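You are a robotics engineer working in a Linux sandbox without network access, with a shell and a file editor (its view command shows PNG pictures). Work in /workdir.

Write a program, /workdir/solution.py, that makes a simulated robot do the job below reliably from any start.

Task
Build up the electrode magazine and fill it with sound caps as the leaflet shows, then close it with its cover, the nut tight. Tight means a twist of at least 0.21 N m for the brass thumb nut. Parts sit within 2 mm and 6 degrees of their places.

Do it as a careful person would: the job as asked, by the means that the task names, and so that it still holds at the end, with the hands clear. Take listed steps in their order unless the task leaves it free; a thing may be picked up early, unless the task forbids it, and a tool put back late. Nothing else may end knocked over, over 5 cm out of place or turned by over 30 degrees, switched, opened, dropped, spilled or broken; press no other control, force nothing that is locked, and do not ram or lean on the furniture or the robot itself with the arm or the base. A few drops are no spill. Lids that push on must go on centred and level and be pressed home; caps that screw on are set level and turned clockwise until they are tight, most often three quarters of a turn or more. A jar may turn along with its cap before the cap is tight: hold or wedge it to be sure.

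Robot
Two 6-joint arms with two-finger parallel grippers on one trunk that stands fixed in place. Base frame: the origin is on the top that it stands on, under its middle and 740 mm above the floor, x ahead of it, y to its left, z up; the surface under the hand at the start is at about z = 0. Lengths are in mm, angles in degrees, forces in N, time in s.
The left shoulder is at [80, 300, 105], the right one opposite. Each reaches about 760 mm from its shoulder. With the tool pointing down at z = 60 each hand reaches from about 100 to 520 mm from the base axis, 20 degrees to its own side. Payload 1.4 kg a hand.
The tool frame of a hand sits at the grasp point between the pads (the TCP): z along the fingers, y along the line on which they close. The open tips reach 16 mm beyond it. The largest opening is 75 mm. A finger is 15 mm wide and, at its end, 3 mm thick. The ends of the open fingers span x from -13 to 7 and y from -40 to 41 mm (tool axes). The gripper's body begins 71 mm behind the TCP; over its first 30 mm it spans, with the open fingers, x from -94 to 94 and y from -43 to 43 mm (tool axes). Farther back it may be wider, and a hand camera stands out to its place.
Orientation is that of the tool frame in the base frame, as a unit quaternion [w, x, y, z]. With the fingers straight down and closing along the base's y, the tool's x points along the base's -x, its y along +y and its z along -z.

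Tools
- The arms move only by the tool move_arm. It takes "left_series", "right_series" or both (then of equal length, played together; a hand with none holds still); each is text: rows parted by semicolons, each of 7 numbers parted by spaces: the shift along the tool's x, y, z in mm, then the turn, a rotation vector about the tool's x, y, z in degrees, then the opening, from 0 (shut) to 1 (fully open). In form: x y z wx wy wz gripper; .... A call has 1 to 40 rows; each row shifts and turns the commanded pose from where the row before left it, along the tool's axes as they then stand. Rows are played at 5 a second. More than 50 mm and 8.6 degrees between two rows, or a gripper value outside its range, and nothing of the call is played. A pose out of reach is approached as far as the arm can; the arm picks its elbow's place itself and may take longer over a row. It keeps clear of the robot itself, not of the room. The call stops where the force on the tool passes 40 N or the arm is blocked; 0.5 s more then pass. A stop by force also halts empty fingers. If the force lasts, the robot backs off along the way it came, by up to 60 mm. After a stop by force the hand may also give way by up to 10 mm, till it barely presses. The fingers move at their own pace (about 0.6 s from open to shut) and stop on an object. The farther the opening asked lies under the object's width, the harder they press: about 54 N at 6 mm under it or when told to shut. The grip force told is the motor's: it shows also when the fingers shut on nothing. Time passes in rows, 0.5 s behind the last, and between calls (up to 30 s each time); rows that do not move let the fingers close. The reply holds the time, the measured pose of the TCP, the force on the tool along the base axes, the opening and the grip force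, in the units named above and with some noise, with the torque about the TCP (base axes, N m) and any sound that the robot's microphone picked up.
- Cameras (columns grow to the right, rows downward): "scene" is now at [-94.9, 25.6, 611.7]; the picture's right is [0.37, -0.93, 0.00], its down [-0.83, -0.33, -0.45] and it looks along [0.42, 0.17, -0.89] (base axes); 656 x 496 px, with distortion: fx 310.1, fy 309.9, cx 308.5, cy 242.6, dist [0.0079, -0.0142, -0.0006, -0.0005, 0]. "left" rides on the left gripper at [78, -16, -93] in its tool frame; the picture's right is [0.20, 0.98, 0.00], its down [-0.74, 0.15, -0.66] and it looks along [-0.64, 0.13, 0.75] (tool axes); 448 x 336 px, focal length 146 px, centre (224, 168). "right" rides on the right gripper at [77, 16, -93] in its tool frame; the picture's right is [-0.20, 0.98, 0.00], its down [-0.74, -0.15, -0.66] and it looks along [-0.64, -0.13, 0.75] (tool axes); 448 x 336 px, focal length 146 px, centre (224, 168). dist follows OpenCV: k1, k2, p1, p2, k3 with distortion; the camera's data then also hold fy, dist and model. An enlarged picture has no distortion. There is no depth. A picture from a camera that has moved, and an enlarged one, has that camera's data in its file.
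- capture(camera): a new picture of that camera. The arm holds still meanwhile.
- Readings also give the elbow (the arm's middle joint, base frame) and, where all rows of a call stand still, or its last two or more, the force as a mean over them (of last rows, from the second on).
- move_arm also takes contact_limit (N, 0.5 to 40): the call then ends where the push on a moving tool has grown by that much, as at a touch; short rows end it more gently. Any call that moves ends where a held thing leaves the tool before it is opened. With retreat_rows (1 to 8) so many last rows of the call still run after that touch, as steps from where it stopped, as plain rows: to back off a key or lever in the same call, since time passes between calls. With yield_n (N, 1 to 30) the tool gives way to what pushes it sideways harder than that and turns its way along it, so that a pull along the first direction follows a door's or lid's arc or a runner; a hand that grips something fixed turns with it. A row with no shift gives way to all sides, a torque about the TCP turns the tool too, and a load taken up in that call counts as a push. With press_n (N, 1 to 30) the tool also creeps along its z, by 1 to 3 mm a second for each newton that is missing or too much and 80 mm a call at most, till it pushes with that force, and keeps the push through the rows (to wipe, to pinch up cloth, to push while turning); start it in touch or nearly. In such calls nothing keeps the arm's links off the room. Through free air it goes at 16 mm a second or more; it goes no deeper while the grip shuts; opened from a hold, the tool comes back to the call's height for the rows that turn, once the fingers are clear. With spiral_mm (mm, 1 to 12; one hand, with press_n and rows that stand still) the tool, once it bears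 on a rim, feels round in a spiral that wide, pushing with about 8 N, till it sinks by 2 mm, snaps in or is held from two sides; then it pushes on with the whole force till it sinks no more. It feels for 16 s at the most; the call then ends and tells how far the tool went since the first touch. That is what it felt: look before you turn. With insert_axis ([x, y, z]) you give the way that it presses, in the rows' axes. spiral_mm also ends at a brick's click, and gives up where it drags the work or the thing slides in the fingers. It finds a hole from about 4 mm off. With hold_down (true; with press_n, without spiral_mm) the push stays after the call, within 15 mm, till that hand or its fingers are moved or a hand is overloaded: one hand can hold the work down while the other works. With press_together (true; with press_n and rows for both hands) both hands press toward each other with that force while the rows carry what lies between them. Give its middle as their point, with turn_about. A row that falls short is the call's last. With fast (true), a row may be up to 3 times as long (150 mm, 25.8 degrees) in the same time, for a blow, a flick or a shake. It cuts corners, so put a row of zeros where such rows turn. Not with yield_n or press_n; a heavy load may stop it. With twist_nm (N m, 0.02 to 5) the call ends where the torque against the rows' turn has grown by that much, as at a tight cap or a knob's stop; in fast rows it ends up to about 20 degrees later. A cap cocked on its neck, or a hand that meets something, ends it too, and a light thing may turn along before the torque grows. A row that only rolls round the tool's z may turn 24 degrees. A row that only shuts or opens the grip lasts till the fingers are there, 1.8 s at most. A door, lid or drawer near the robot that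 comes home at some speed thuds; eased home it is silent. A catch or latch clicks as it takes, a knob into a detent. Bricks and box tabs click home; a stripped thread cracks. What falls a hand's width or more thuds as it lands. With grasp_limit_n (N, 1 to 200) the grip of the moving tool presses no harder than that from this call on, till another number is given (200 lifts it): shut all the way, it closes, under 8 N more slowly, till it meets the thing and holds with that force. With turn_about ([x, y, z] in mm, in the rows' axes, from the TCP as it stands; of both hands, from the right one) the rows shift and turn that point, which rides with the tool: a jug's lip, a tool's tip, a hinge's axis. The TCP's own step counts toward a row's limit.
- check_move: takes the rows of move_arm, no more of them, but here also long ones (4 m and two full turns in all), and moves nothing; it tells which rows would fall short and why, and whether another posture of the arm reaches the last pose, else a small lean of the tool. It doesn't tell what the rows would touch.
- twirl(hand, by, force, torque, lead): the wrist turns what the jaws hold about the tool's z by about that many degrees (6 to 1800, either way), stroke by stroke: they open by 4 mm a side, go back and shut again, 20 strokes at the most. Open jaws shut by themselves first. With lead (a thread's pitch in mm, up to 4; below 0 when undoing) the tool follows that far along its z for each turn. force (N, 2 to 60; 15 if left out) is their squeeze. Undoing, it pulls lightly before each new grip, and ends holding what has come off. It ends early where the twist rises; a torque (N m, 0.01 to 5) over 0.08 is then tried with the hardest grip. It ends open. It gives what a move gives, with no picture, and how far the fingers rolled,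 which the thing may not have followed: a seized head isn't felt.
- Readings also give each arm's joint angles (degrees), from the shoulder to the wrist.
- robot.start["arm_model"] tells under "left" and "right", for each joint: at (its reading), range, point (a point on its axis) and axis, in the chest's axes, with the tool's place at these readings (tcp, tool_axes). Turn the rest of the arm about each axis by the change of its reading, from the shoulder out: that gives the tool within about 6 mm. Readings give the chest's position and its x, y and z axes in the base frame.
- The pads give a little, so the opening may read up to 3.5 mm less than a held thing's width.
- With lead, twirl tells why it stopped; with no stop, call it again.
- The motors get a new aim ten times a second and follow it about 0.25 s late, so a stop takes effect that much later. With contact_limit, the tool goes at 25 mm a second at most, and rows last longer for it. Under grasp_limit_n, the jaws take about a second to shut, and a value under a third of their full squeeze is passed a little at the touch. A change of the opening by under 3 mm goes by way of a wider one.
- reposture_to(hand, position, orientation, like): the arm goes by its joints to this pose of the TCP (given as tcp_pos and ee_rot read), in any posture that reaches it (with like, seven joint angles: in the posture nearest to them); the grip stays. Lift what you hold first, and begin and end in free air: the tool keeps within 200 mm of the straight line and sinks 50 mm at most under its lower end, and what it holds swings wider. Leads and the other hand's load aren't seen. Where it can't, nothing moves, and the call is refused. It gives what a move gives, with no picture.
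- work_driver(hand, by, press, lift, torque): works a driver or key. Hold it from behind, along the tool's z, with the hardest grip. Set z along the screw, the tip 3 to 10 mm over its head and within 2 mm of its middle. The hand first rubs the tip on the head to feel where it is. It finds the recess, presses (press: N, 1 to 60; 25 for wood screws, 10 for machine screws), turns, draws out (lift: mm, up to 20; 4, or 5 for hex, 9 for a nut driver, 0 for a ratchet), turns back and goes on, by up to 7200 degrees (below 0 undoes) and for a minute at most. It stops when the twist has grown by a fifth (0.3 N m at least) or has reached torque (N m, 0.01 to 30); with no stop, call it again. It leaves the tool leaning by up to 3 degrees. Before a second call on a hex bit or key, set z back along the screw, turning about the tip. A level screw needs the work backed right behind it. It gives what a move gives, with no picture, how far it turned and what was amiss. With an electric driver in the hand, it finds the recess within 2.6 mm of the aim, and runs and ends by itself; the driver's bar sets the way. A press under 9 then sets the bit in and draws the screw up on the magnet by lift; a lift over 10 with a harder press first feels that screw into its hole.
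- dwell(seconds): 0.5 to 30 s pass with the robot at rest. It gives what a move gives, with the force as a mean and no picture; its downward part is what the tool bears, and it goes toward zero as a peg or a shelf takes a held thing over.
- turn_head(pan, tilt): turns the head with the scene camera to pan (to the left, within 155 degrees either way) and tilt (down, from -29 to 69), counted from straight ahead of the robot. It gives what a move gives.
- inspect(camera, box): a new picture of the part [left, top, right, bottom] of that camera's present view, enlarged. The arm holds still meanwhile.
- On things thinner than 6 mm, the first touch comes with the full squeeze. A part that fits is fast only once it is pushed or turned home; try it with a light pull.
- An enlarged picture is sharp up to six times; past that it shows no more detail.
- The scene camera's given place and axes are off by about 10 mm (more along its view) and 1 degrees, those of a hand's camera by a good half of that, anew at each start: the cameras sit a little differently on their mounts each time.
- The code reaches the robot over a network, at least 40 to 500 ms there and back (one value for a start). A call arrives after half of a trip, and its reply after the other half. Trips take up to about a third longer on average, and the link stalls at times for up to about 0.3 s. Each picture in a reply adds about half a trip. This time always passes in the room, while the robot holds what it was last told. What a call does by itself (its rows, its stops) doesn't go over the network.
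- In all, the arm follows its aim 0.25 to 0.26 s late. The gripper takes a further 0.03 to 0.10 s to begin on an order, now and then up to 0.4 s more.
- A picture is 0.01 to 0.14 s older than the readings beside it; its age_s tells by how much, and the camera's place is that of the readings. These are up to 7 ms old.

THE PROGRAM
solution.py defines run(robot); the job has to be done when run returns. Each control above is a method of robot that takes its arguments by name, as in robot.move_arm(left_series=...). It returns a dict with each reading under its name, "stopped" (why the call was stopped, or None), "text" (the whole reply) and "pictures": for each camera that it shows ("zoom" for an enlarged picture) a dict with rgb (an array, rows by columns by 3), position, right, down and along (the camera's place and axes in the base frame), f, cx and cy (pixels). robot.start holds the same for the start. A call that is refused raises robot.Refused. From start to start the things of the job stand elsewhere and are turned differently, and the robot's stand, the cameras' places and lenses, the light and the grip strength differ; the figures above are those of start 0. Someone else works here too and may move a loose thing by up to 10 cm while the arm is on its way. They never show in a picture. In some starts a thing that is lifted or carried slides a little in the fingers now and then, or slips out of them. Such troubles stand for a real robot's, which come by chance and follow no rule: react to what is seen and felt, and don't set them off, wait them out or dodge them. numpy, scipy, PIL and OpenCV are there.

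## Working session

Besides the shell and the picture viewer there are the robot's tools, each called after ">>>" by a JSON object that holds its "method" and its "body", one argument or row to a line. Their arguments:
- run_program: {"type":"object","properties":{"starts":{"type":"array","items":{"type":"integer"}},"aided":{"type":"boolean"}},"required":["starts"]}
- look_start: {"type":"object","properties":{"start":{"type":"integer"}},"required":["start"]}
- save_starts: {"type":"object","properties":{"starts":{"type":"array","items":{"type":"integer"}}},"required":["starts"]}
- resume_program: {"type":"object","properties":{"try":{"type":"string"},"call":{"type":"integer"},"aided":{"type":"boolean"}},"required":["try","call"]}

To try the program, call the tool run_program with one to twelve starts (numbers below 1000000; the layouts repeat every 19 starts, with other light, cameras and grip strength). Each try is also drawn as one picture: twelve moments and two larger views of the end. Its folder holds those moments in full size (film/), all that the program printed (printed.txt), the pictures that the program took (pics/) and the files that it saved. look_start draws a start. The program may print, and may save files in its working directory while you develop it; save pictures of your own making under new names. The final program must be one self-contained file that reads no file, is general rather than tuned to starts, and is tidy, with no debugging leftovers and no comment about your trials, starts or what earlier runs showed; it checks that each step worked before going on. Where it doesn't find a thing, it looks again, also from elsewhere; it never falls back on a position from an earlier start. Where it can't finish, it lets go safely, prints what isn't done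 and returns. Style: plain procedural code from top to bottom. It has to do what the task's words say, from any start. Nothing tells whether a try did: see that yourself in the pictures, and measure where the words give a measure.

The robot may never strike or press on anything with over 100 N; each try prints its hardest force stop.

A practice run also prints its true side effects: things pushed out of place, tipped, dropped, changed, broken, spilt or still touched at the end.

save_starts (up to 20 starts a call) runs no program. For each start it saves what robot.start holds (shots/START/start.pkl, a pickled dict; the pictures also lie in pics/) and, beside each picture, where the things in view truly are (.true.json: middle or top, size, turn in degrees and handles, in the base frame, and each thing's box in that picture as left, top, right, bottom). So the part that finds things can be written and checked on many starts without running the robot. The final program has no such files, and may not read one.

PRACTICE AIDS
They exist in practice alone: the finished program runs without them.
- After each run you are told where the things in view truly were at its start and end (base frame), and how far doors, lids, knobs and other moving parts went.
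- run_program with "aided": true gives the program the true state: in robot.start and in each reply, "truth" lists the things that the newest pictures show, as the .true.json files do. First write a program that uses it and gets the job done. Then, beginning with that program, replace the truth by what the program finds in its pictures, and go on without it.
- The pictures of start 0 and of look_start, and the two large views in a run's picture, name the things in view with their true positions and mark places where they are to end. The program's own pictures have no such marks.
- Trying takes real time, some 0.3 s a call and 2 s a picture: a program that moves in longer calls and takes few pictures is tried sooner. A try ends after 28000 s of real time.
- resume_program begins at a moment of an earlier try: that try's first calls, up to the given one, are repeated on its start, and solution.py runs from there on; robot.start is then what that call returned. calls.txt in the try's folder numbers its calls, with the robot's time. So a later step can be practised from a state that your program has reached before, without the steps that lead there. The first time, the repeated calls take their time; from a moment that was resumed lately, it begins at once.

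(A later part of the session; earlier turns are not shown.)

```bash
cd /workdir; ls; ls src dev runs; wc -l src/*.py
```

```text
__pycache__
build.sh
cal1.pkl
cal3.pkl
dev
housing.pkl
lib.py
pics
plot.py
runs
scenefix.pkl
sheet.py
shots
solution.py
src
start0
t1.py
t10.py
t11.py
t12.py
t2.py
t3.py
t4.py
t5.py
t6.py
t7.py
t8.py
t9.py
tab.py
dev:
exp1.py
exp2.py
exp3.py
exp4.py
exp5.py
exp6.py
exp7.py
kin.py
vis.py

runs:
002_start1
003_start1
004_start1
005_start1
005_start3
005_start5
006_start1
006_start3
007_start1
008_start0
008_start1
008_start12
008_start15
008_start4
008_start7
008_start8
008_start9
009_start1
010_start1
010_start11
011_start1
011_start7
012_start1
012_start7
013_start1
013_start10

src:
p1_geometry.py
p2_shapes.py
p3_vision.py
p4_filter.py
p5_motion.py
  146 src/p1_geometry.py
  125 src/p2_shapes.py
  140 src/p3_vision.py
  175 src/p4_filter.py
  162 src/p5_motion.py
  748 total
```

```bash
cd /workdir; cat src/p1_geometry.py src/p2_shapes.py
```

```text
"""Build up, fill and close the electrode magazine.

The arms' readings are some millimetres and degrees off, so every part and every seat is measured
with the hand cameras: outline models are fitted to the edges in enlarged pictures, and a Kalman
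filter learns the errors of the arms and cameras from those fits. Lengths are in mm, angles in
radians, poses are 4 x 4 matrices, and a part's frame lies in its foot with z along its axis.
"""
from types import SimpleNamespace

import cv2
import numpy as np
from scipy import ndimage
from scipy.spatial.transform import Rotation

DEG = np.pi / 180
UP = np.array([0.0, 0.0, 1.0])

# ---------------------------------------------------------------------------------------------
# Poses and arm kinematics
# ---------------------------------------------------------------------------------------------

SIDE = {"left": 1.0, "right": -1.0}
OTHER = {"left": "right", "right": "left"}
SHOULDER = {hand: np.array([60.0, 300.0 * side, 105.0]) for hand, side in SIDE.items()}
LINKS = np.array([[0, 0, 0], [20, 0, 0], [0, 0, 264], [-60, 0, 245], [0, 0, 74], [0, 0, 35.3]])
JOINT_AXES = (2, 1, 1, 1, 0, 2)
FLANGE_TO_TCP = np.array([44.0, 0.0, 131.0])
JOINT_RANGE = DEG * np.array([[-148, -88, 2, -88, -88, -118], [148, 118, 175, 88, 88, 118]])
LINK_MASSES = ((1, (0, 0, 132), 1.47), (2, (-50, 0, 120), 0.98), (3, (-20, 0, 60), 0.47),
               (4, (0, 0, 30), 0.4), (5, (0, 0, 50), 0.7))


def shift(x=0.0, y=0.0, z=0.0):
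    pose = np.eye(4)
    pose[:3, 3] = x, y, z
    return pose


def turn(axis, angle):
    """Pose, or array of poses, turned about the x (0), y (1) or z (2) axis."""
    pose = np.zeros(np.shape(angle) + (4, 4))
    i, j = (axis + 1) % 3, (axis + 2) % 3
    pose[..., axis, axis] = pose[..., 3, 3] = 1
    pose[..., i, i] = pose[..., j, j] = np.cos(angle)
    pose[..., j, i] = np.sin(angle)
    pose[..., i, j] = -pose[..., j, i]
    return pose


def nudge(step):
    """Pose, or array of poses, from a shift followed by a rotation vector."""
    step = np.asarray(step, float)
    pose = np.zeros(step.shape[:-1] + (4, 4))
    pose[..., :3, :3] = Rotation.from_rotvec(step[..., 3:]).as_matrix()
    pose[..., :3, 3] = step[..., :3]
    pose[..., 3, 3] = 1
    return pose


def step_between(start, end):
    """The step for which start @ nudge(step) is end."""
    pose = np.linalg.inv(start) @ end
    return np.concatenate([pose[..., :3, 3], Rotation.from_matrix(pose[..., :3, :3]).as_rotvec()], -1)


def place(pose, points):
    """Points given in the frame of a pose, or of each of many poses, seen from outside."""
    return np.asarray(points, float) @ np.swapaxes(pose[..., :3, :3], -1, -2) + pose[..., None, :3, 3]


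def length(vectors):
    return np.linalg.norm(vectors, axis=-1)


def heading(vector):
    return np.arctan2(vector[..., 1], vector[..., 0])


def lean(pose):
    return np.arccos(np.clip(pose[..., 2, 2], -1, 1))


def link_frames(hand, q):
    """The frames of the six joints and of the tool, for one or many sets of joint angles."""
    pose, frames = shift(*SHOULDER[hand]), []
    for index, axis in enumerate(JOINT_AXES):
        pose = pose @ shift(*LINKS[index]) @ turn(axis, q[..., index])
        frames.append(pose)
    return frames + [pose @ shift(*FLANGE_TO_TCP)]


def forward(hand, q):
    return link_frames(hand, q)[-1]


def inverse(hand, pose):
    """Joint angles for one or many tool poses; NaN where the arm is too short."""
    wrist = pose[..., :3, 3] - pose[..., :3, :3] @ (FLANGE_TO_TCP + LINKS[5]) - SHOULDER[hand]
    swing = heading(wrist)
    rest = turn(2, -swing) @ pose
    pitch = np.arctan2(rest[..., 0, 2], rest[..., 2, 2]) % (2 * np.pi)
    out = length(wrist[..., :2]) - LINKS[1, 0] - LINKS[4, 2] * np.sin(pitch)
    high = wrist[..., 2] - LINKS[4, 2] * np.cos(pitch)
    upper, fore = LINKS[2, 2], length(LINKS[3])
    cosine = (out ** 2 + high ** 2 - upper ** 2 - fore ** 2) / (2 * upper * fore)
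    bend = np.arccos(np.where(np.abs(cosine) < 1, cosine, np.nan))
    shoulder = np.arctan2(out, high) - np.arctan2(fore * np.sin(bend), upper + fore * np.cos(bend))
    elbow = bend + np.arctan2(-LINKS[3, 0], LINKS[3, 2])
    return np.stack([swing, shoulder, elbow, pitch - shoulder - elbow,
                     -np.arcsin(np.clip(rest[..., 1, 2], -1, 1)),
                     np.arctan2(rest[..., 1, 0], rest[..., 1, 1])], -1)


def joint_room(q):
    """How far the joints are from their stops and from a straight elbow; below 0 is out of reach."""
    room = np.minimum(q - JOINT_RANGE[0], JOINT_RANGE[1] - q)
    room[..., 2] = np.minimum(room[..., 2], q[..., 2] - 22 * DEG)
    return np.nan_to_num(room.min(-1), nan=-1.0)


def gravity_torques(hand, q):
    frames = link_frames(hand, q)
    torques = np.zeros(6)
    for link, centre, mass in LINK_MASSES:
        weight_at = place(frames[link], [centre])[0]
        for joint in range(link + 1):
            arm, axis = weight_at - frames[joint][:3, 3], frames[joint][:3, JOINT_AXES[joint]]
            torques[joint] += 9.81e-3 * mass * (arm[0] * axis[1] - arm[1] * axis[0])
    return torques


def tool_turn(yaw, tilt, roll=0.0):
    """Fingers down, swung out by tilt toward the heading yaw, then rolled about their own line."""
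    return turn(2, yaw) @ turn(1, np.pi - np.asarray(tilt)) @ turn(2, roll)


def read_joints(reply, hand):
    """Joint angles of a reply, sharpened by the more finely told place of the tool."""
    q = DEG * np.array(reply[hand + "_joint angles"])[[0, 1, 3, 4, 5, 6]] - [0, 0, 0, 0, np.pi / 2, 0]
    q[[0, 4, 5]] *= -SIDE[hand]
    frames = link_frames(hand, q)
    tcp = frames[-1][:3, 3]
    levers = np.array([np.cross(frame[:3, axis], tcp - frame[:3, 3])
                       for frame, axis in zip(frames, JOINT_AXES)]).T
    miss = np.array(reply[hand + "_tcp_pos"]) - tcp
    return q + levers.T @ np.linalg.solve(levers @ levers.T + 80 ** 2 * np.eye(3), miss)


# ---------------------------------------------------------------------------------------------
# The parts and their outlines. An outline is an array of rows: a point, the direction of the
# edge there, and +1 or -1 if the picture is brighter to its left or right (0 if either may be).
# ---------------------------------------------------------------------------------------------

DOME = [(8 * np.cos(angle), 14 + 8 * np.sin(angle)) for angle in DEG * np.arange(0, 90, 14)]
PROFILES = {
    "copper": [(7.4, 0), (8, 0.6)] + DOME,
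    "silver": [(7.4, 0), (8, 0.6), (8, 16), (2.5, 23)],
    "red": [(7.4, 0), (8, 0.6), (8, 12), (9.5, 13), (9.5, 21), (8.5, 22)],
    "burnt": [(8, 0), (8, 13), (9, 14), (9, 19)],
    "nut": [(10, 0), (10, 5), (16, 5), (16, 18)],
    "cover": [(16, 3), (16, 15), (15, 16)],
    "carrier": [(71.5, 0), (71.5, 8)],
}
RING_KINDS = ("red", "copper", "copper", "silver", "copper", "silver", "silver", "copper", "copper",
              "silver", "copper")
RING_ANGLES = np.arange(11) * 2 * np.pi / 11
RING_CENTRES = np.stack([58 * np.cos(RING_ANGLES), 58 * np.sin(RING_ANGLES), np.full(11, 8.0)], 1)
PLATE_CORNERS = np.array([[-88.0, -95, 0], [88, -95, 0], [88, 95, 0], [-88, 95, 0]])
DISH_FLOOR, DISH_RIM, SPINDLE_TOP = 24.0, 30.0, 76.0
SPINDLE = [(6, DISH_FLOOR), (6, 62), (4, 65), (4, 75), (3, SPINDLE_TOP)]
PIN = [(4, DISH_FLOOR), (4, 34), (2, 36)]


def circle(radius, centre, count, bright=0):
    """Level circle; bright is +1 if its inside is the brighter side."""
    angles = (np.arange(count) + 0.5) * 2 * np.pi / count
    out = np.stack([np.cos(angles), np.sin(angles), np.zeros(count)], 1)
    return np.column_stack([centre + radius * out, np.cross(UP, out), np.full(count, bright)])


def segment(start, end, count, bright=0):
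    start, end = np.asarray(start, float), np.asarray(end, float)
    points = start + (np.arange(count)[:, None] + 0.5) / count * (end - start)
    return np.column_stack([points, np.tile([*(end - start) / length(end - start), bright], (count, 1))])


def turned_outline(profile, eye, centre=(0.0, 0.0, 0.0), spacing=1.2):
    """Silhouette of a turned body, given by (radius, height) pairs, as seen from eye."""
    eye = eye - centre
    corners = np.array([(0, profile[0][1]), *profile, (0, profile[-1][1])], float)
    slopes = np.diff(corners, axis=0)
    offsets = slopes[:, 1] * corners[:-1, 0] + slopes[:, 0] * (eye[2] - corners[:-1, 1])
    rows = []
    for index, (radius, height) in enumerate(corners[1:-1]):
        rim = circle(radius, height * UP, max(12, int(2 * np.pi * radius / spacing)))
        facing = np.outer(rim[:, :2] @ eye[:2] / radius, slopes[index:index + 2, 1]) > offsets[index:index + 2]
        if slopes[index, 0] * slopes[index + 1, 1] > slopes[index, 1] * slopes[index + 1, 0]:
            rows.append(rim[facing[:, 0] != facing[:, 1]])
    for low, high, slope, offset in zip(corners, corners[1:], slopes, offsets):
        span = slope[1] * length(eye[:2])
        if abs(offset) < span and length(slope) > 1.6:
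            for angle in heading(eye) + np.arccos(offset / span) * np.array([-1, 1]):
                ends = [(r * np.cos(angle), r * np.sin(angle), z) for r, z in (low, high)]
                rows.append(segment(*ends, max(1, int(length(slope) / spacing))))
    rows = np.vstack(rows)
    for radius, height in profile:
        rows = rows[~behind_disc(rows, eye, radius - 0.3, height)]
    rows[:, :3] += centre
    return rows


def behind_disc(rows, eye, radius, height, centre=(0.0, 0.0)):
    """Which points a level disc hides from eye."""
    share = (height - rows[:, 2]) / (eye[2] - rows[:, 2] + 1e-9)
    crossing = rows[:, :2] + share[:, None] * (eye[:2] - rows[:, :2])
    return (share > 1e-6) & (share < 1) & (length(crossing - centre) < radius)


def behind_post(rows, eye, radius, bottom, top, centre=(0.0, 0.0)):
    return np.any([behind_disc(rows, eye, radius, height, centre) for height in np.linspace(bottom, top, 6)], 0)


def housing_outline(eye):
    rows = [circle(7.3, np.array([u, v, 8.5]), 14, 1) for u in (-74, 74) for v in (-81, 81)]
    for start, end in zip(PLATE_CORNERS, np.roll(PLATE_CORNERS, -1, 0)):
        middle = (start + end) / 2
        lift = UP * (0 if (eye - middle) @ middle > 0 else 8)
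        rows.append(segment(start + lift, end + lift, 26, -1)[1:-1])
    label = np.array([[78, -55, 8], [87, -55, 8], [87, 55, 8], [78, 55, 8]])
    rows += [segment(label[i], label[(i + 1) % 4], count, 1) for i, count in enumerate((3, 10, 3, 10))]
    rows = np.vstack(rows)
    rim = circle(77, DISH_RIM * UP, 70, 1)
    return np.vstack([rows[~behind_post(rows, eye, 77.5, 9, DISH_RIM)], rim[rim[:, :2] @ eye[:2] < 77 ** 2],
                      turned_outline(SPINDLE[2:], eye, spacing=2)])


def carrier_outline(eye):
    rings = np.vstack([circle(radius, centre, 14, bright) for centre in RING_CENTRES
                       for radius, bright in ((12.8, 1), (9.7, -1))])
    return rings[~behind_post(rings, eye, 19, 9, 25)]


def outline_of(kind, eye):
    if kind == "housing":
        return housing_outline(eye)
    if kind == "carrier":
        return carrier_outline(eye)
    rows = turned_outline(PROFILES[kind], eye)
    if kind == "nut":
        return np.vstack([rows, circle(4.2, 18 * UP, 16, -1)])
    if kind == "cover":
        return np.vstack([rows, circle(6.5, 16 * UP, 24, -1)])
    return rows


def finger_points(points, opening, side):
    """Points of one finger, given with y counted from its pad, in the tool's frame."""
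    return (np.array(points, float) + [0, opening / 2, 0]) * [1, side, 1]


def open_fingers_outline(opening):
    chain = [(-46.7, 2.2, -30), (-16.2, 0, 2.4), (-3.7, 0, 16), (7, 0, 16), (7, 2.9, 16), (6.8, 7.7, -11),
             (6.7, 22, -45)]
    return np.vstack([segment(*finger_points(chain[i:i + 2], opening, side), count)
                      for side in (-1, 1) for i, count in enumerate((6, 8, 5, 4, 14, 8))])


FINGER_HULLS = (
    [(7, 0, 16), (7, 3, 16), (-4, 0, 16), (-4, 3, 16), (7, 0, -11), (7, 8, -11), (-29, 0, -11), (-29, 8, -11)],
    [(7, 0, -11), (7, 8, -11), (-29, 0, -11), (-29, 8, -11), (7, 2, -60), (7, 28, -60), (-88, 2, -60), (-88, 28, -60)])
BODY_HULL = [(x, y, z) for x in (-94, 2) for y in (-58, 58) for z in (-62, -110)]
```

```bash
cd /workdir; cat src/p3_vision.py src/p4_filter.py
```

```text
# ---------------------------------------------------------------------------------------------
# Fitting outlines to pictures. Poses here are those of a thing in the camera's frame.
# ---------------------------------------------------------------------------------------------

def make_view(picture, camera):
    """A picture with its lens, its told pose and a field of its edges' directions."""
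    axes = np.stack([picture["right"], picture["down"], picture["along"]], 1)
    told = shift(*picture["position"])
    told[:3, :3] = Rotation.from_matrix(axes).as_matrix()
    image = cv2.GaussianBlur(np.asarray(picture["rgb"], np.float32), (0, 0), 0.9)
    across, down = (cv2.Sobel(image, -1, *order, scale=1 / 8) for order in ((1, 0), (0, 1)))
    xx, yy, xy = (cv2.GaussianBlur((a * b).sum(2), (0, 0), 0.8)
                  for a, b in ((across, across), (down, down), (across, down)))
    grain = float(np.percentile(xx + yy, 35))
    field = np.dstack([xx - yy, 2 * xy]) / (xx + yy + 4 * grain + 2)[..., None]
    return SimpleNamespace(camera=camera, told=told, image=image, field=field, grain=np.sqrt(grain),
                           focal=picture["f"], centre=np.array([picture["cx"], picture["cy"]]),
                           clear=np.ones(image.shape[:2], np.uint8))


def pixels(view, points):
    return view.centre + view.focal * points[..., :2] / np.maximum(points[..., 2:], 1.0)


def sample(image, spots):
    """Values of an image at pixel positions of any shape; 0 outside of it."""
    flat = spots.reshape(-1, 2).astype(np.float32)
    padded = np.pad(flat, ((0, -len(flat) % 1000), (0, 0))).reshape(-1, 1000, 2)
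    values = cv2.remap(image, padded, None, cv2.INTER_LINEAR).reshape((-1,) + image.shape[2:])
    return values[:len(flat)].reshape(spots.shape[:-1] + image.shape[2:])


def hide(view, points, margin=3):
    """Rule out the part of the picture that the hull of these points covers."""
    hull = cv2.convexHull(np.clip(pixels(view, points), -9000, 9000).astype(np.int32))
    cv2.fillConvexPoly(view.clear, hull, 0)
    cv2.polylines(view.clear, [hull], True, 0, 2 * margin)


def projected(view, rows, pose):
    """Pixel positions of outline rows and the unit normals that point to their left."""
    spots = pixels(view, place(pose, rows[:, :3]))
    ahead = pixels(view, place(pose, rows[:, :3] + 0.1 * rows[:, 3:6])) - spots
    return spots, ahead[..., ::-1] * [1, -1] / (length(ahead)[..., None] + 1e-9)


def visible_rows(view, outline, pose):
    rows = outline(np.linalg.inv(pose)[:3, 3])
    spots, _ = projected(view, rows, pose)
    inside = np.all((spots > 4) & (spots < np.array(view.clear.shape[::-1]) - 5), 1)
    return rows[inside & (sample(view.clear, spots) > 0)]


def edge_support(view, field, rows, pose):
    """How well the picture's edges run along the outline, from 0 to 1, for one or many poses."""
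    spots, normals = projected(view, rows, pose)
    found = sample(field, spots)
    return (found[..., 0] * (normals[..., 0] ** 2 - normals[..., 1] ** 2)
            + found[..., 1] * 2 * normals[..., 0] * normals[..., 1]).mean(-1)


def nearest_edges(view, spots, normals, bright, reach):
    """Offset along each normal to the best edge within reach, and that edge's steepness."""
    offsets = np.arange(-reach - 1, reach + 1.01, 0.5)
    line = spots[:, None] + offsets[:, None] * normals[:, None]
    along = normals[:, None, ::-1] * [1.5, -1.5]
    colours = sum(sample(view.image, line + side * along) for side in (-1, 0, 1)) / 3
    rise = colours[:, 2:] - colours[:, :-2]
    peak = colours.max(2)
    steep = np.where(bright[:, None] == 0, length(rise), bright[:, None] * (peak[:, 2:] - peak[:, :-2]))
    offsets = offsets[1:-1]
    crest = (steep[:, 1:-1] >= steep[:, :-2]) & (steep[:, 1:-1] > steep[:, 2:])
    worth = np.minimum(steep, 8 * view.grain + 0.3 * steep) / (1 + 2 * (offsets / reach) ** 2)
    best = np.argmax(worth[:, 1:-1] * crest, 1) + 1
    before, top, after = (steep[np.arange(len(spots)), best + k] for k in (-1, 0, 1))
    fine = 0.25 * (before - after) / np.minimum(before - 2 * top + after, -1e-6)
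    return offsets[best] + np.clip(fine, -0.5, 0.5), top * crest.any(1)


def refine(view, outline, pose, prior, spread, reach):
    """Pull an outline onto the nearby edges, held by a prior pose with the covariance spread."""
    stiffness = np.linalg.inv(spread)
    for reach in np.maximum(reach * np.array([1, 0.7, 0.45, 0.25, 0]), 2.0):
        rows = visible_rows(view, outline, pose)
        if len(rows) < 10:
            return None
        spots, normals = projected(view, rows, pose)
        offsets, steep = nearest_edges(view, spots, normals, rows[:, 6], reach)
        edges = spots + offsets[:, None] * normals
        trust = np.clip(steep / (3 * view.grain + 1) - 0.5, 0, 1) * min(1.0, 40 / len(rows))
        for _ in range(3):
            points = place(pose, rows[:, :3])
            misses = ((edges - pixels(view, points)) * normals).sum(1)
            scale = view.focal / points[:, 2]
            pull = scale[:, None] * np.column_stack([normals, -(normals * points[:, :2]).sum(1) / points[:, 2]])
            pull = pull @ pose[:3, :3]
            slopes = np.hstack([pull, np.cross(rows[:, :3], pull)])
            noise = 0.3 ** 2 + (0.12 * scale) ** 2
            weights = trust / noise / (1 + misses ** 2 / (noise + (0.2 * reach) ** 2)) ** 2
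            firmness = stiffness + slopes.T @ (weights[:, None] * slopes)
            pose = pose @ nudge(np.linalg.solve(firmness, slopes.T @ (weights * misses)
                                                - stiffness @ step_between(prior, pose)))
    step = step_between(prior, pose)
    return SimpleNamespace(pose=pose, prior=prior, spread=np.linalg.inv(firmness), count=len(rows),
                           support=edge_support(view, view.field, rows, pose), surprise=step @ stiffness @ step)


def search(view, outline, priors, tries=3000, keep=3):
    """The best fits of an outline near any of the priors, each a pose and its covariance."""
    random = np.random.default_rng(0)
    starts, fields = [], {}
    for prior, spread in priors:
        rows = visible_rows(view, outline, prior)
        if len(rows) < 10:
            continue
        rows = rows[np.linspace(0, len(rows) - 1, min(len(rows), 70)).astype(int)]
        root = np.linalg.cholesky(spread)
        steps = np.vstack([np.zeros(6), random.normal(0, 1.3, (tries, 6))])
        scatter = pixels(view, place(prior @ nudge(steps[:50] @ root.T), rows[:, :3])).std(0).mean()
        for share in (1, 0.15):
            blur = int(np.clip(scatter * np.sqrt(share * 25 / tries), 1, 8))
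            if blur not in fields:
                fields[blur] = cv2.GaussianBlur(view.field * view.clear[..., None], (0, 0), blur)
            poses = prior @ nudge(steps @ root.T)
            scores = edge_support(view, fields[blur], rows, poses) * np.exp(-0.008 * (steps ** 2).sum(1))
            best = np.argsort(-scores)
            if share == 1:
                steps = np.repeat(steps[best[:tries // 100]], 50, 0)
                steps[np.arange(len(steps)) % 50 > 0] += random.normal(0, 0.2, (len(steps) // 50 * 49, 6))
        taken = []
        for index in best[:200]:
            spots = pixels(view, place(poses[index], rows[:, :3]))
            if len(taken) < keep and all(length(spots - other).mean() > 4 * blur + 2 for other in taken):
                taken.append(spots)
                starts.append((scores[index] * blur ** 0.7, poses[index], prior, spread, 3.0 * blur + 2))
    starts.sort(key=lambda start: -start[0])
    fits = [refine(view, outline, *start[1:]) for start in starts[:2 * keep]]
    return sorted(filter(None, fits), key=lambda fit: 0.004 * fit.surprise - fit.support)


# ---------------------------------------------------------------------------------------------
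# What is truly where: a Kalman filter over the errors of arms and cameras and the fixed places
# ---------------------------------------------------------------------------------------------

MOUNT = {"left": nudge([77.4, -16, -93.5, *DEG * np.array([-34.35, -27.94, 74.68])]),
         "right": nudge([77.4, 16, -93.5, *DEG * np.array([-29.5, -36.22, 96.82])])}
BACKLASH = DEG * np.array([0.12, 0.06, 0.02, 0.07, 0.11, 0.08])
POSE_UNITS = np.array([1, 1, 1, DEG, DEG, DEG])
ARM_ERRORS = {"base": POSE_UNITS * [12, 12, 10, 0.9, 0.9, 1.8], "zero": DEG * np.array([0.1, 1.8, 1.8, 3, 2, 1.8]),
              "sag": DEG * np.array([0.01, 0.06, 0.1, 0.3, 0.4, 0.01]),
              "wobble": DEG * np.array([0.08, 0.08, 0.1, 0.15, 0.12, 0.12]),
              "mount": POSE_UNITS * [3.5, 3.5, 3.5, 0.5, 0.5, 0.5]}
ERRORS = {"scene": POSE_UNITS * [8, 8, 14, 1, 1, 1], "head": POSE_UNITS * [0.7, 0.7, 0.7, 0.1, 0.1, 0.1],
          "view": POSE_UNITS * [0.1, 0.1, 0.1, 0.04, 0.04, 0.04], "housing": np.ones(6), "carrier": np.ones(6),
          **{(hand, name): sigmas for hand in SIDE for name, sigmas in ARM_ERRORS.items()}}
SLOT = {name: slice(6 * index, 6 * index + 6) for index, name in enumerate(ERRORS)}


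def forget(job, name, kept=0.0, spread=None):
    """Let one block of the filter fade back toward not being known."""
    slot = SLOT[name]
    job.errors[slot] *= kept
    job.doubt[slot] *= kept
    job.doubt[:, slot] *= kept
    job.doubt[slot, slot] += (1 - kept ** 2) * (np.diag(ERRORS[name] ** 2) if spread is None else spread)


def base_error(hand, errors):
    return shift(*SHOULDER[hand]) @ nudge(errors[SLOT[hand, "base"]]) @ shift(*-SHOULDER[hand])


def joint_errors(hand, errors, torques, play):
    return (errors[SLOT[hand, "zero"]] + errors[SLOT[hand, "sag"]] * torques + errors[SLOT[hand, "wobble"]]
            - BACKLASH * play)


def true_tool(hand, errors, q, torques, play):
    return base_error(hand, errors) @ forward(hand, q + joint_errors(hand, errors, torques, play))


def tool_pose(job, hand):
    arm = job.arms[hand]
    return true_tool(hand, job.errors, arm.q, gravity_torques(hand, arm.q), arm.play)


def rough_joints(job, hand, poses):
    """Joint readings for one or many true tool poses, good to a few millimetres."""
    q = inverse(hand, np.linalg.inv(base_error(hand, job.errors)) @ poses)
    return q - joint_errors(hand, job.errors, np.array([0, 9, 5.5, 0.7, 0, 0]), 0)


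def exact_joints(job, hand, pose):
    """Joint readings at which the tool truly has this pose, coming from where the arm is."""
    arm = job.arms[hand]
    q = inverse(hand, np.linalg.inv(base_error(hand, job.errors)) @ pose)
    q = q - joint_errors(hand, job.errors, gravity_torques(hand, q), 0)
    return q + BACKLASH * np.clip((q - arm.q + BACKLASH * arm.play) / 1e-3, -1, 1)


def camera_mount(job, hand):
    return MOUNT[hand] @ nudge(job.errors[SLOT[hand, "mount"]])


def camera_pose(view, errors):
    if view.camera == "scene":
        pose = view.told @ nudge(errors[SLOT["scene"]] + errors[SLOT["head"]])
    else:
        pose = (true_tool(view.camera, errors, view.q, view.torques, view.play) @ MOUNT[view.camera]
                @ nudge(errors[SLOT[view.camera, "mount"]]))
    return pose @ nudge(errors[SLOT["view"]])


def camera_slopes(job, view):
    """How the camera's pose changes with each error of the filter."""
    names = ["scene", "head"] if view.camera == "scene" else [(view.camera, name) for name in ARM_ERRORS]
    pose = camera_pose(view, job.errors)
    slopes = np.zeros((6, len(job.errors)))
    for name in names + ["view"]:
        for index in range(SLOT[name].start, SLOT[name].stop):
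            errors = job.errors.copy()
            errors[index] += 1e-5
            slopes[:, index] = step_between(pose, camera_pose(view, errors)) / 1e-5
    return slopes


def adjoint(pose):
    """Turns a small step in the frame of pose into the same step in the frame outside."""
    rotation = pose[:3, :3]
    return np.block([[rotation, np.cross(pose[:3, 3], rotation.T).T], [np.zeros((3, 3)), rotation]])


def spread_about(pose, pivot, sigmas):
    """Covariance in the frame of pose, from sigmas in mm and degrees along the axes of pivot."""
    change = adjoint(np.linalg.inv(pose) @ pivot)
    return change @ np.diag((POSE_UNITS * sigmas) ** 2) @ change.T


def correct(job, slopes, spread, fit):
    """Take a fit into the filter. Its prior had the covariance spread, with these slopes."""
    gain = job.doubt @ slopes.T @ np.linalg.inv(spread)
    job.errors += gain @ step_between(fit.prior, fit.pose)
    job.doubt -= gain @ (spread - fit.spread) @ gain.T
    job.doubt = (job.doubt + job.doubt.T) / 2
    for name in job.fixed:
        job.fixed[name] = job.fixed[name] @ nudge(job.errors[SLOT[name]])
        job.errors[SLOT[name]] = 0


def find(job, view, kind, guesses, least=0.5, accept=None, outline=None, tries=3000):
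    """Find a thing near one of the guesses, each a true pose and its covariance, and learn from it.

    Returns the fit, with the thing's true pose as found, or None. A thing that the filter keeps
    itself is looked for at its kept pose, and has no guesses.
    """
    to_camera = np.linalg.inv(camera_pose(view, job.errors))
    through_camera = camera_slopes(job, view)
    options = []
    for pose, spread in guesses or [(job.fixed[kind], np.diag(1e-4 * POSE_UNITS ** 2))]:
        slopes = -adjoint(np.linalg.inv(to_camera @ pose)) @ through_camera
        if not guesses:
            slopes[:, SLOT[kind]] = np.eye(6)
        options.append((to_camera @ pose, slopes @ job.doubt @ slopes.T + spread, slopes))
    outline = outline or (lambda eye: outline_of(kind, eye))
    for fit in search(view, outline, [option[:2] for option in options], tries):
        if fit.support >= least and fit.surprise < 40 and (accept is None or accept(fit)):
            _, spread, slopes = next(option for option in options if option[0] is fit.prior)
            correct(job, slopes, spread, fit)
            fit.found = camera_pose(view, job.errors) @ fit.pose
            return fit
    return None


def find_fingers(job, view):
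    """Learn how a hand's camera sits from the outline of its open fingers."""
    hand = view.camera
    prior = np.linalg.inv(camera_mount(job, hand))
    slopes = np.zeros((6, len(job.errors)))
    slopes[:, SLOT[hand, "mount"]] = -adjoint(np.linalg.inv(prior))
    spread = slopes @ job.doubt @ slopes.T + np.diag((POSE_UNITS * [0.2, 0.2, 0.2, 0.4, 0.4, 0.4]) ** 2)
    fits = search(view, lambda eye: open_fingers_outline(job.arms[hand].opening), [(prior, spread)])
    if not fits or fits[0].support < 0.8:
        return False
    correct(job, slopes, spread, fits[0])
    return True


def snap(job, camera, points, margin=6, most=6.0):
    """An enlarged picture that just holds these true points."""
    forget(job, "view")
    lens = job.lenses[camera]
    pose = (job.head @ nudge(job.errors[SLOT["scene"]]) if camera == "scene"
            else tool_pose(job, camera) @ camera_mount(job, camera))
    spots = np.clip(pixels(lens, place(np.linalg.inv(pose), points)), 0, lens.size)
    low, high = spots.min(0) - margin, spots.max(0) + margin
    half = lens.size * np.clip(((high - low) / lens.size).max(), 1 / most, 1) / 2
    middle = np.clip((low + high) / 2, half, lens.size - half)
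    box = np.round([*middle - half, *middle + half]).astype(int).tolist()
    view = make_view(job.robot.inspect(camera=camera, box=box)["pictures"]["zoom"], camera)
    if camera != "scene":
        arm = job.arms[camera]
        q = inverse(camera, shift(*-arm.camera_bias) @ view.told @ np.linalg.inv(MOUNT[camera]))
        if np.abs(q - arm.q).max() < 3 * DEG:
            note_joints(arm, q)
        view.q, view.torques, view.play = arm.q, gravity_torques(camera, arm.q), arm.play
    return view


def hide_gripper(job, view):
    to_camera = np.linalg.inv(camera_mount(job, view.camera))
    hide(view, place(to_camera, BODY_HULL))
    for hull in FINGER_HULLS:
        for side in (-1, 1):
            hide(view, place(to_camera, finger_points(hull, job.arms[view.camera].opening, side)))
```

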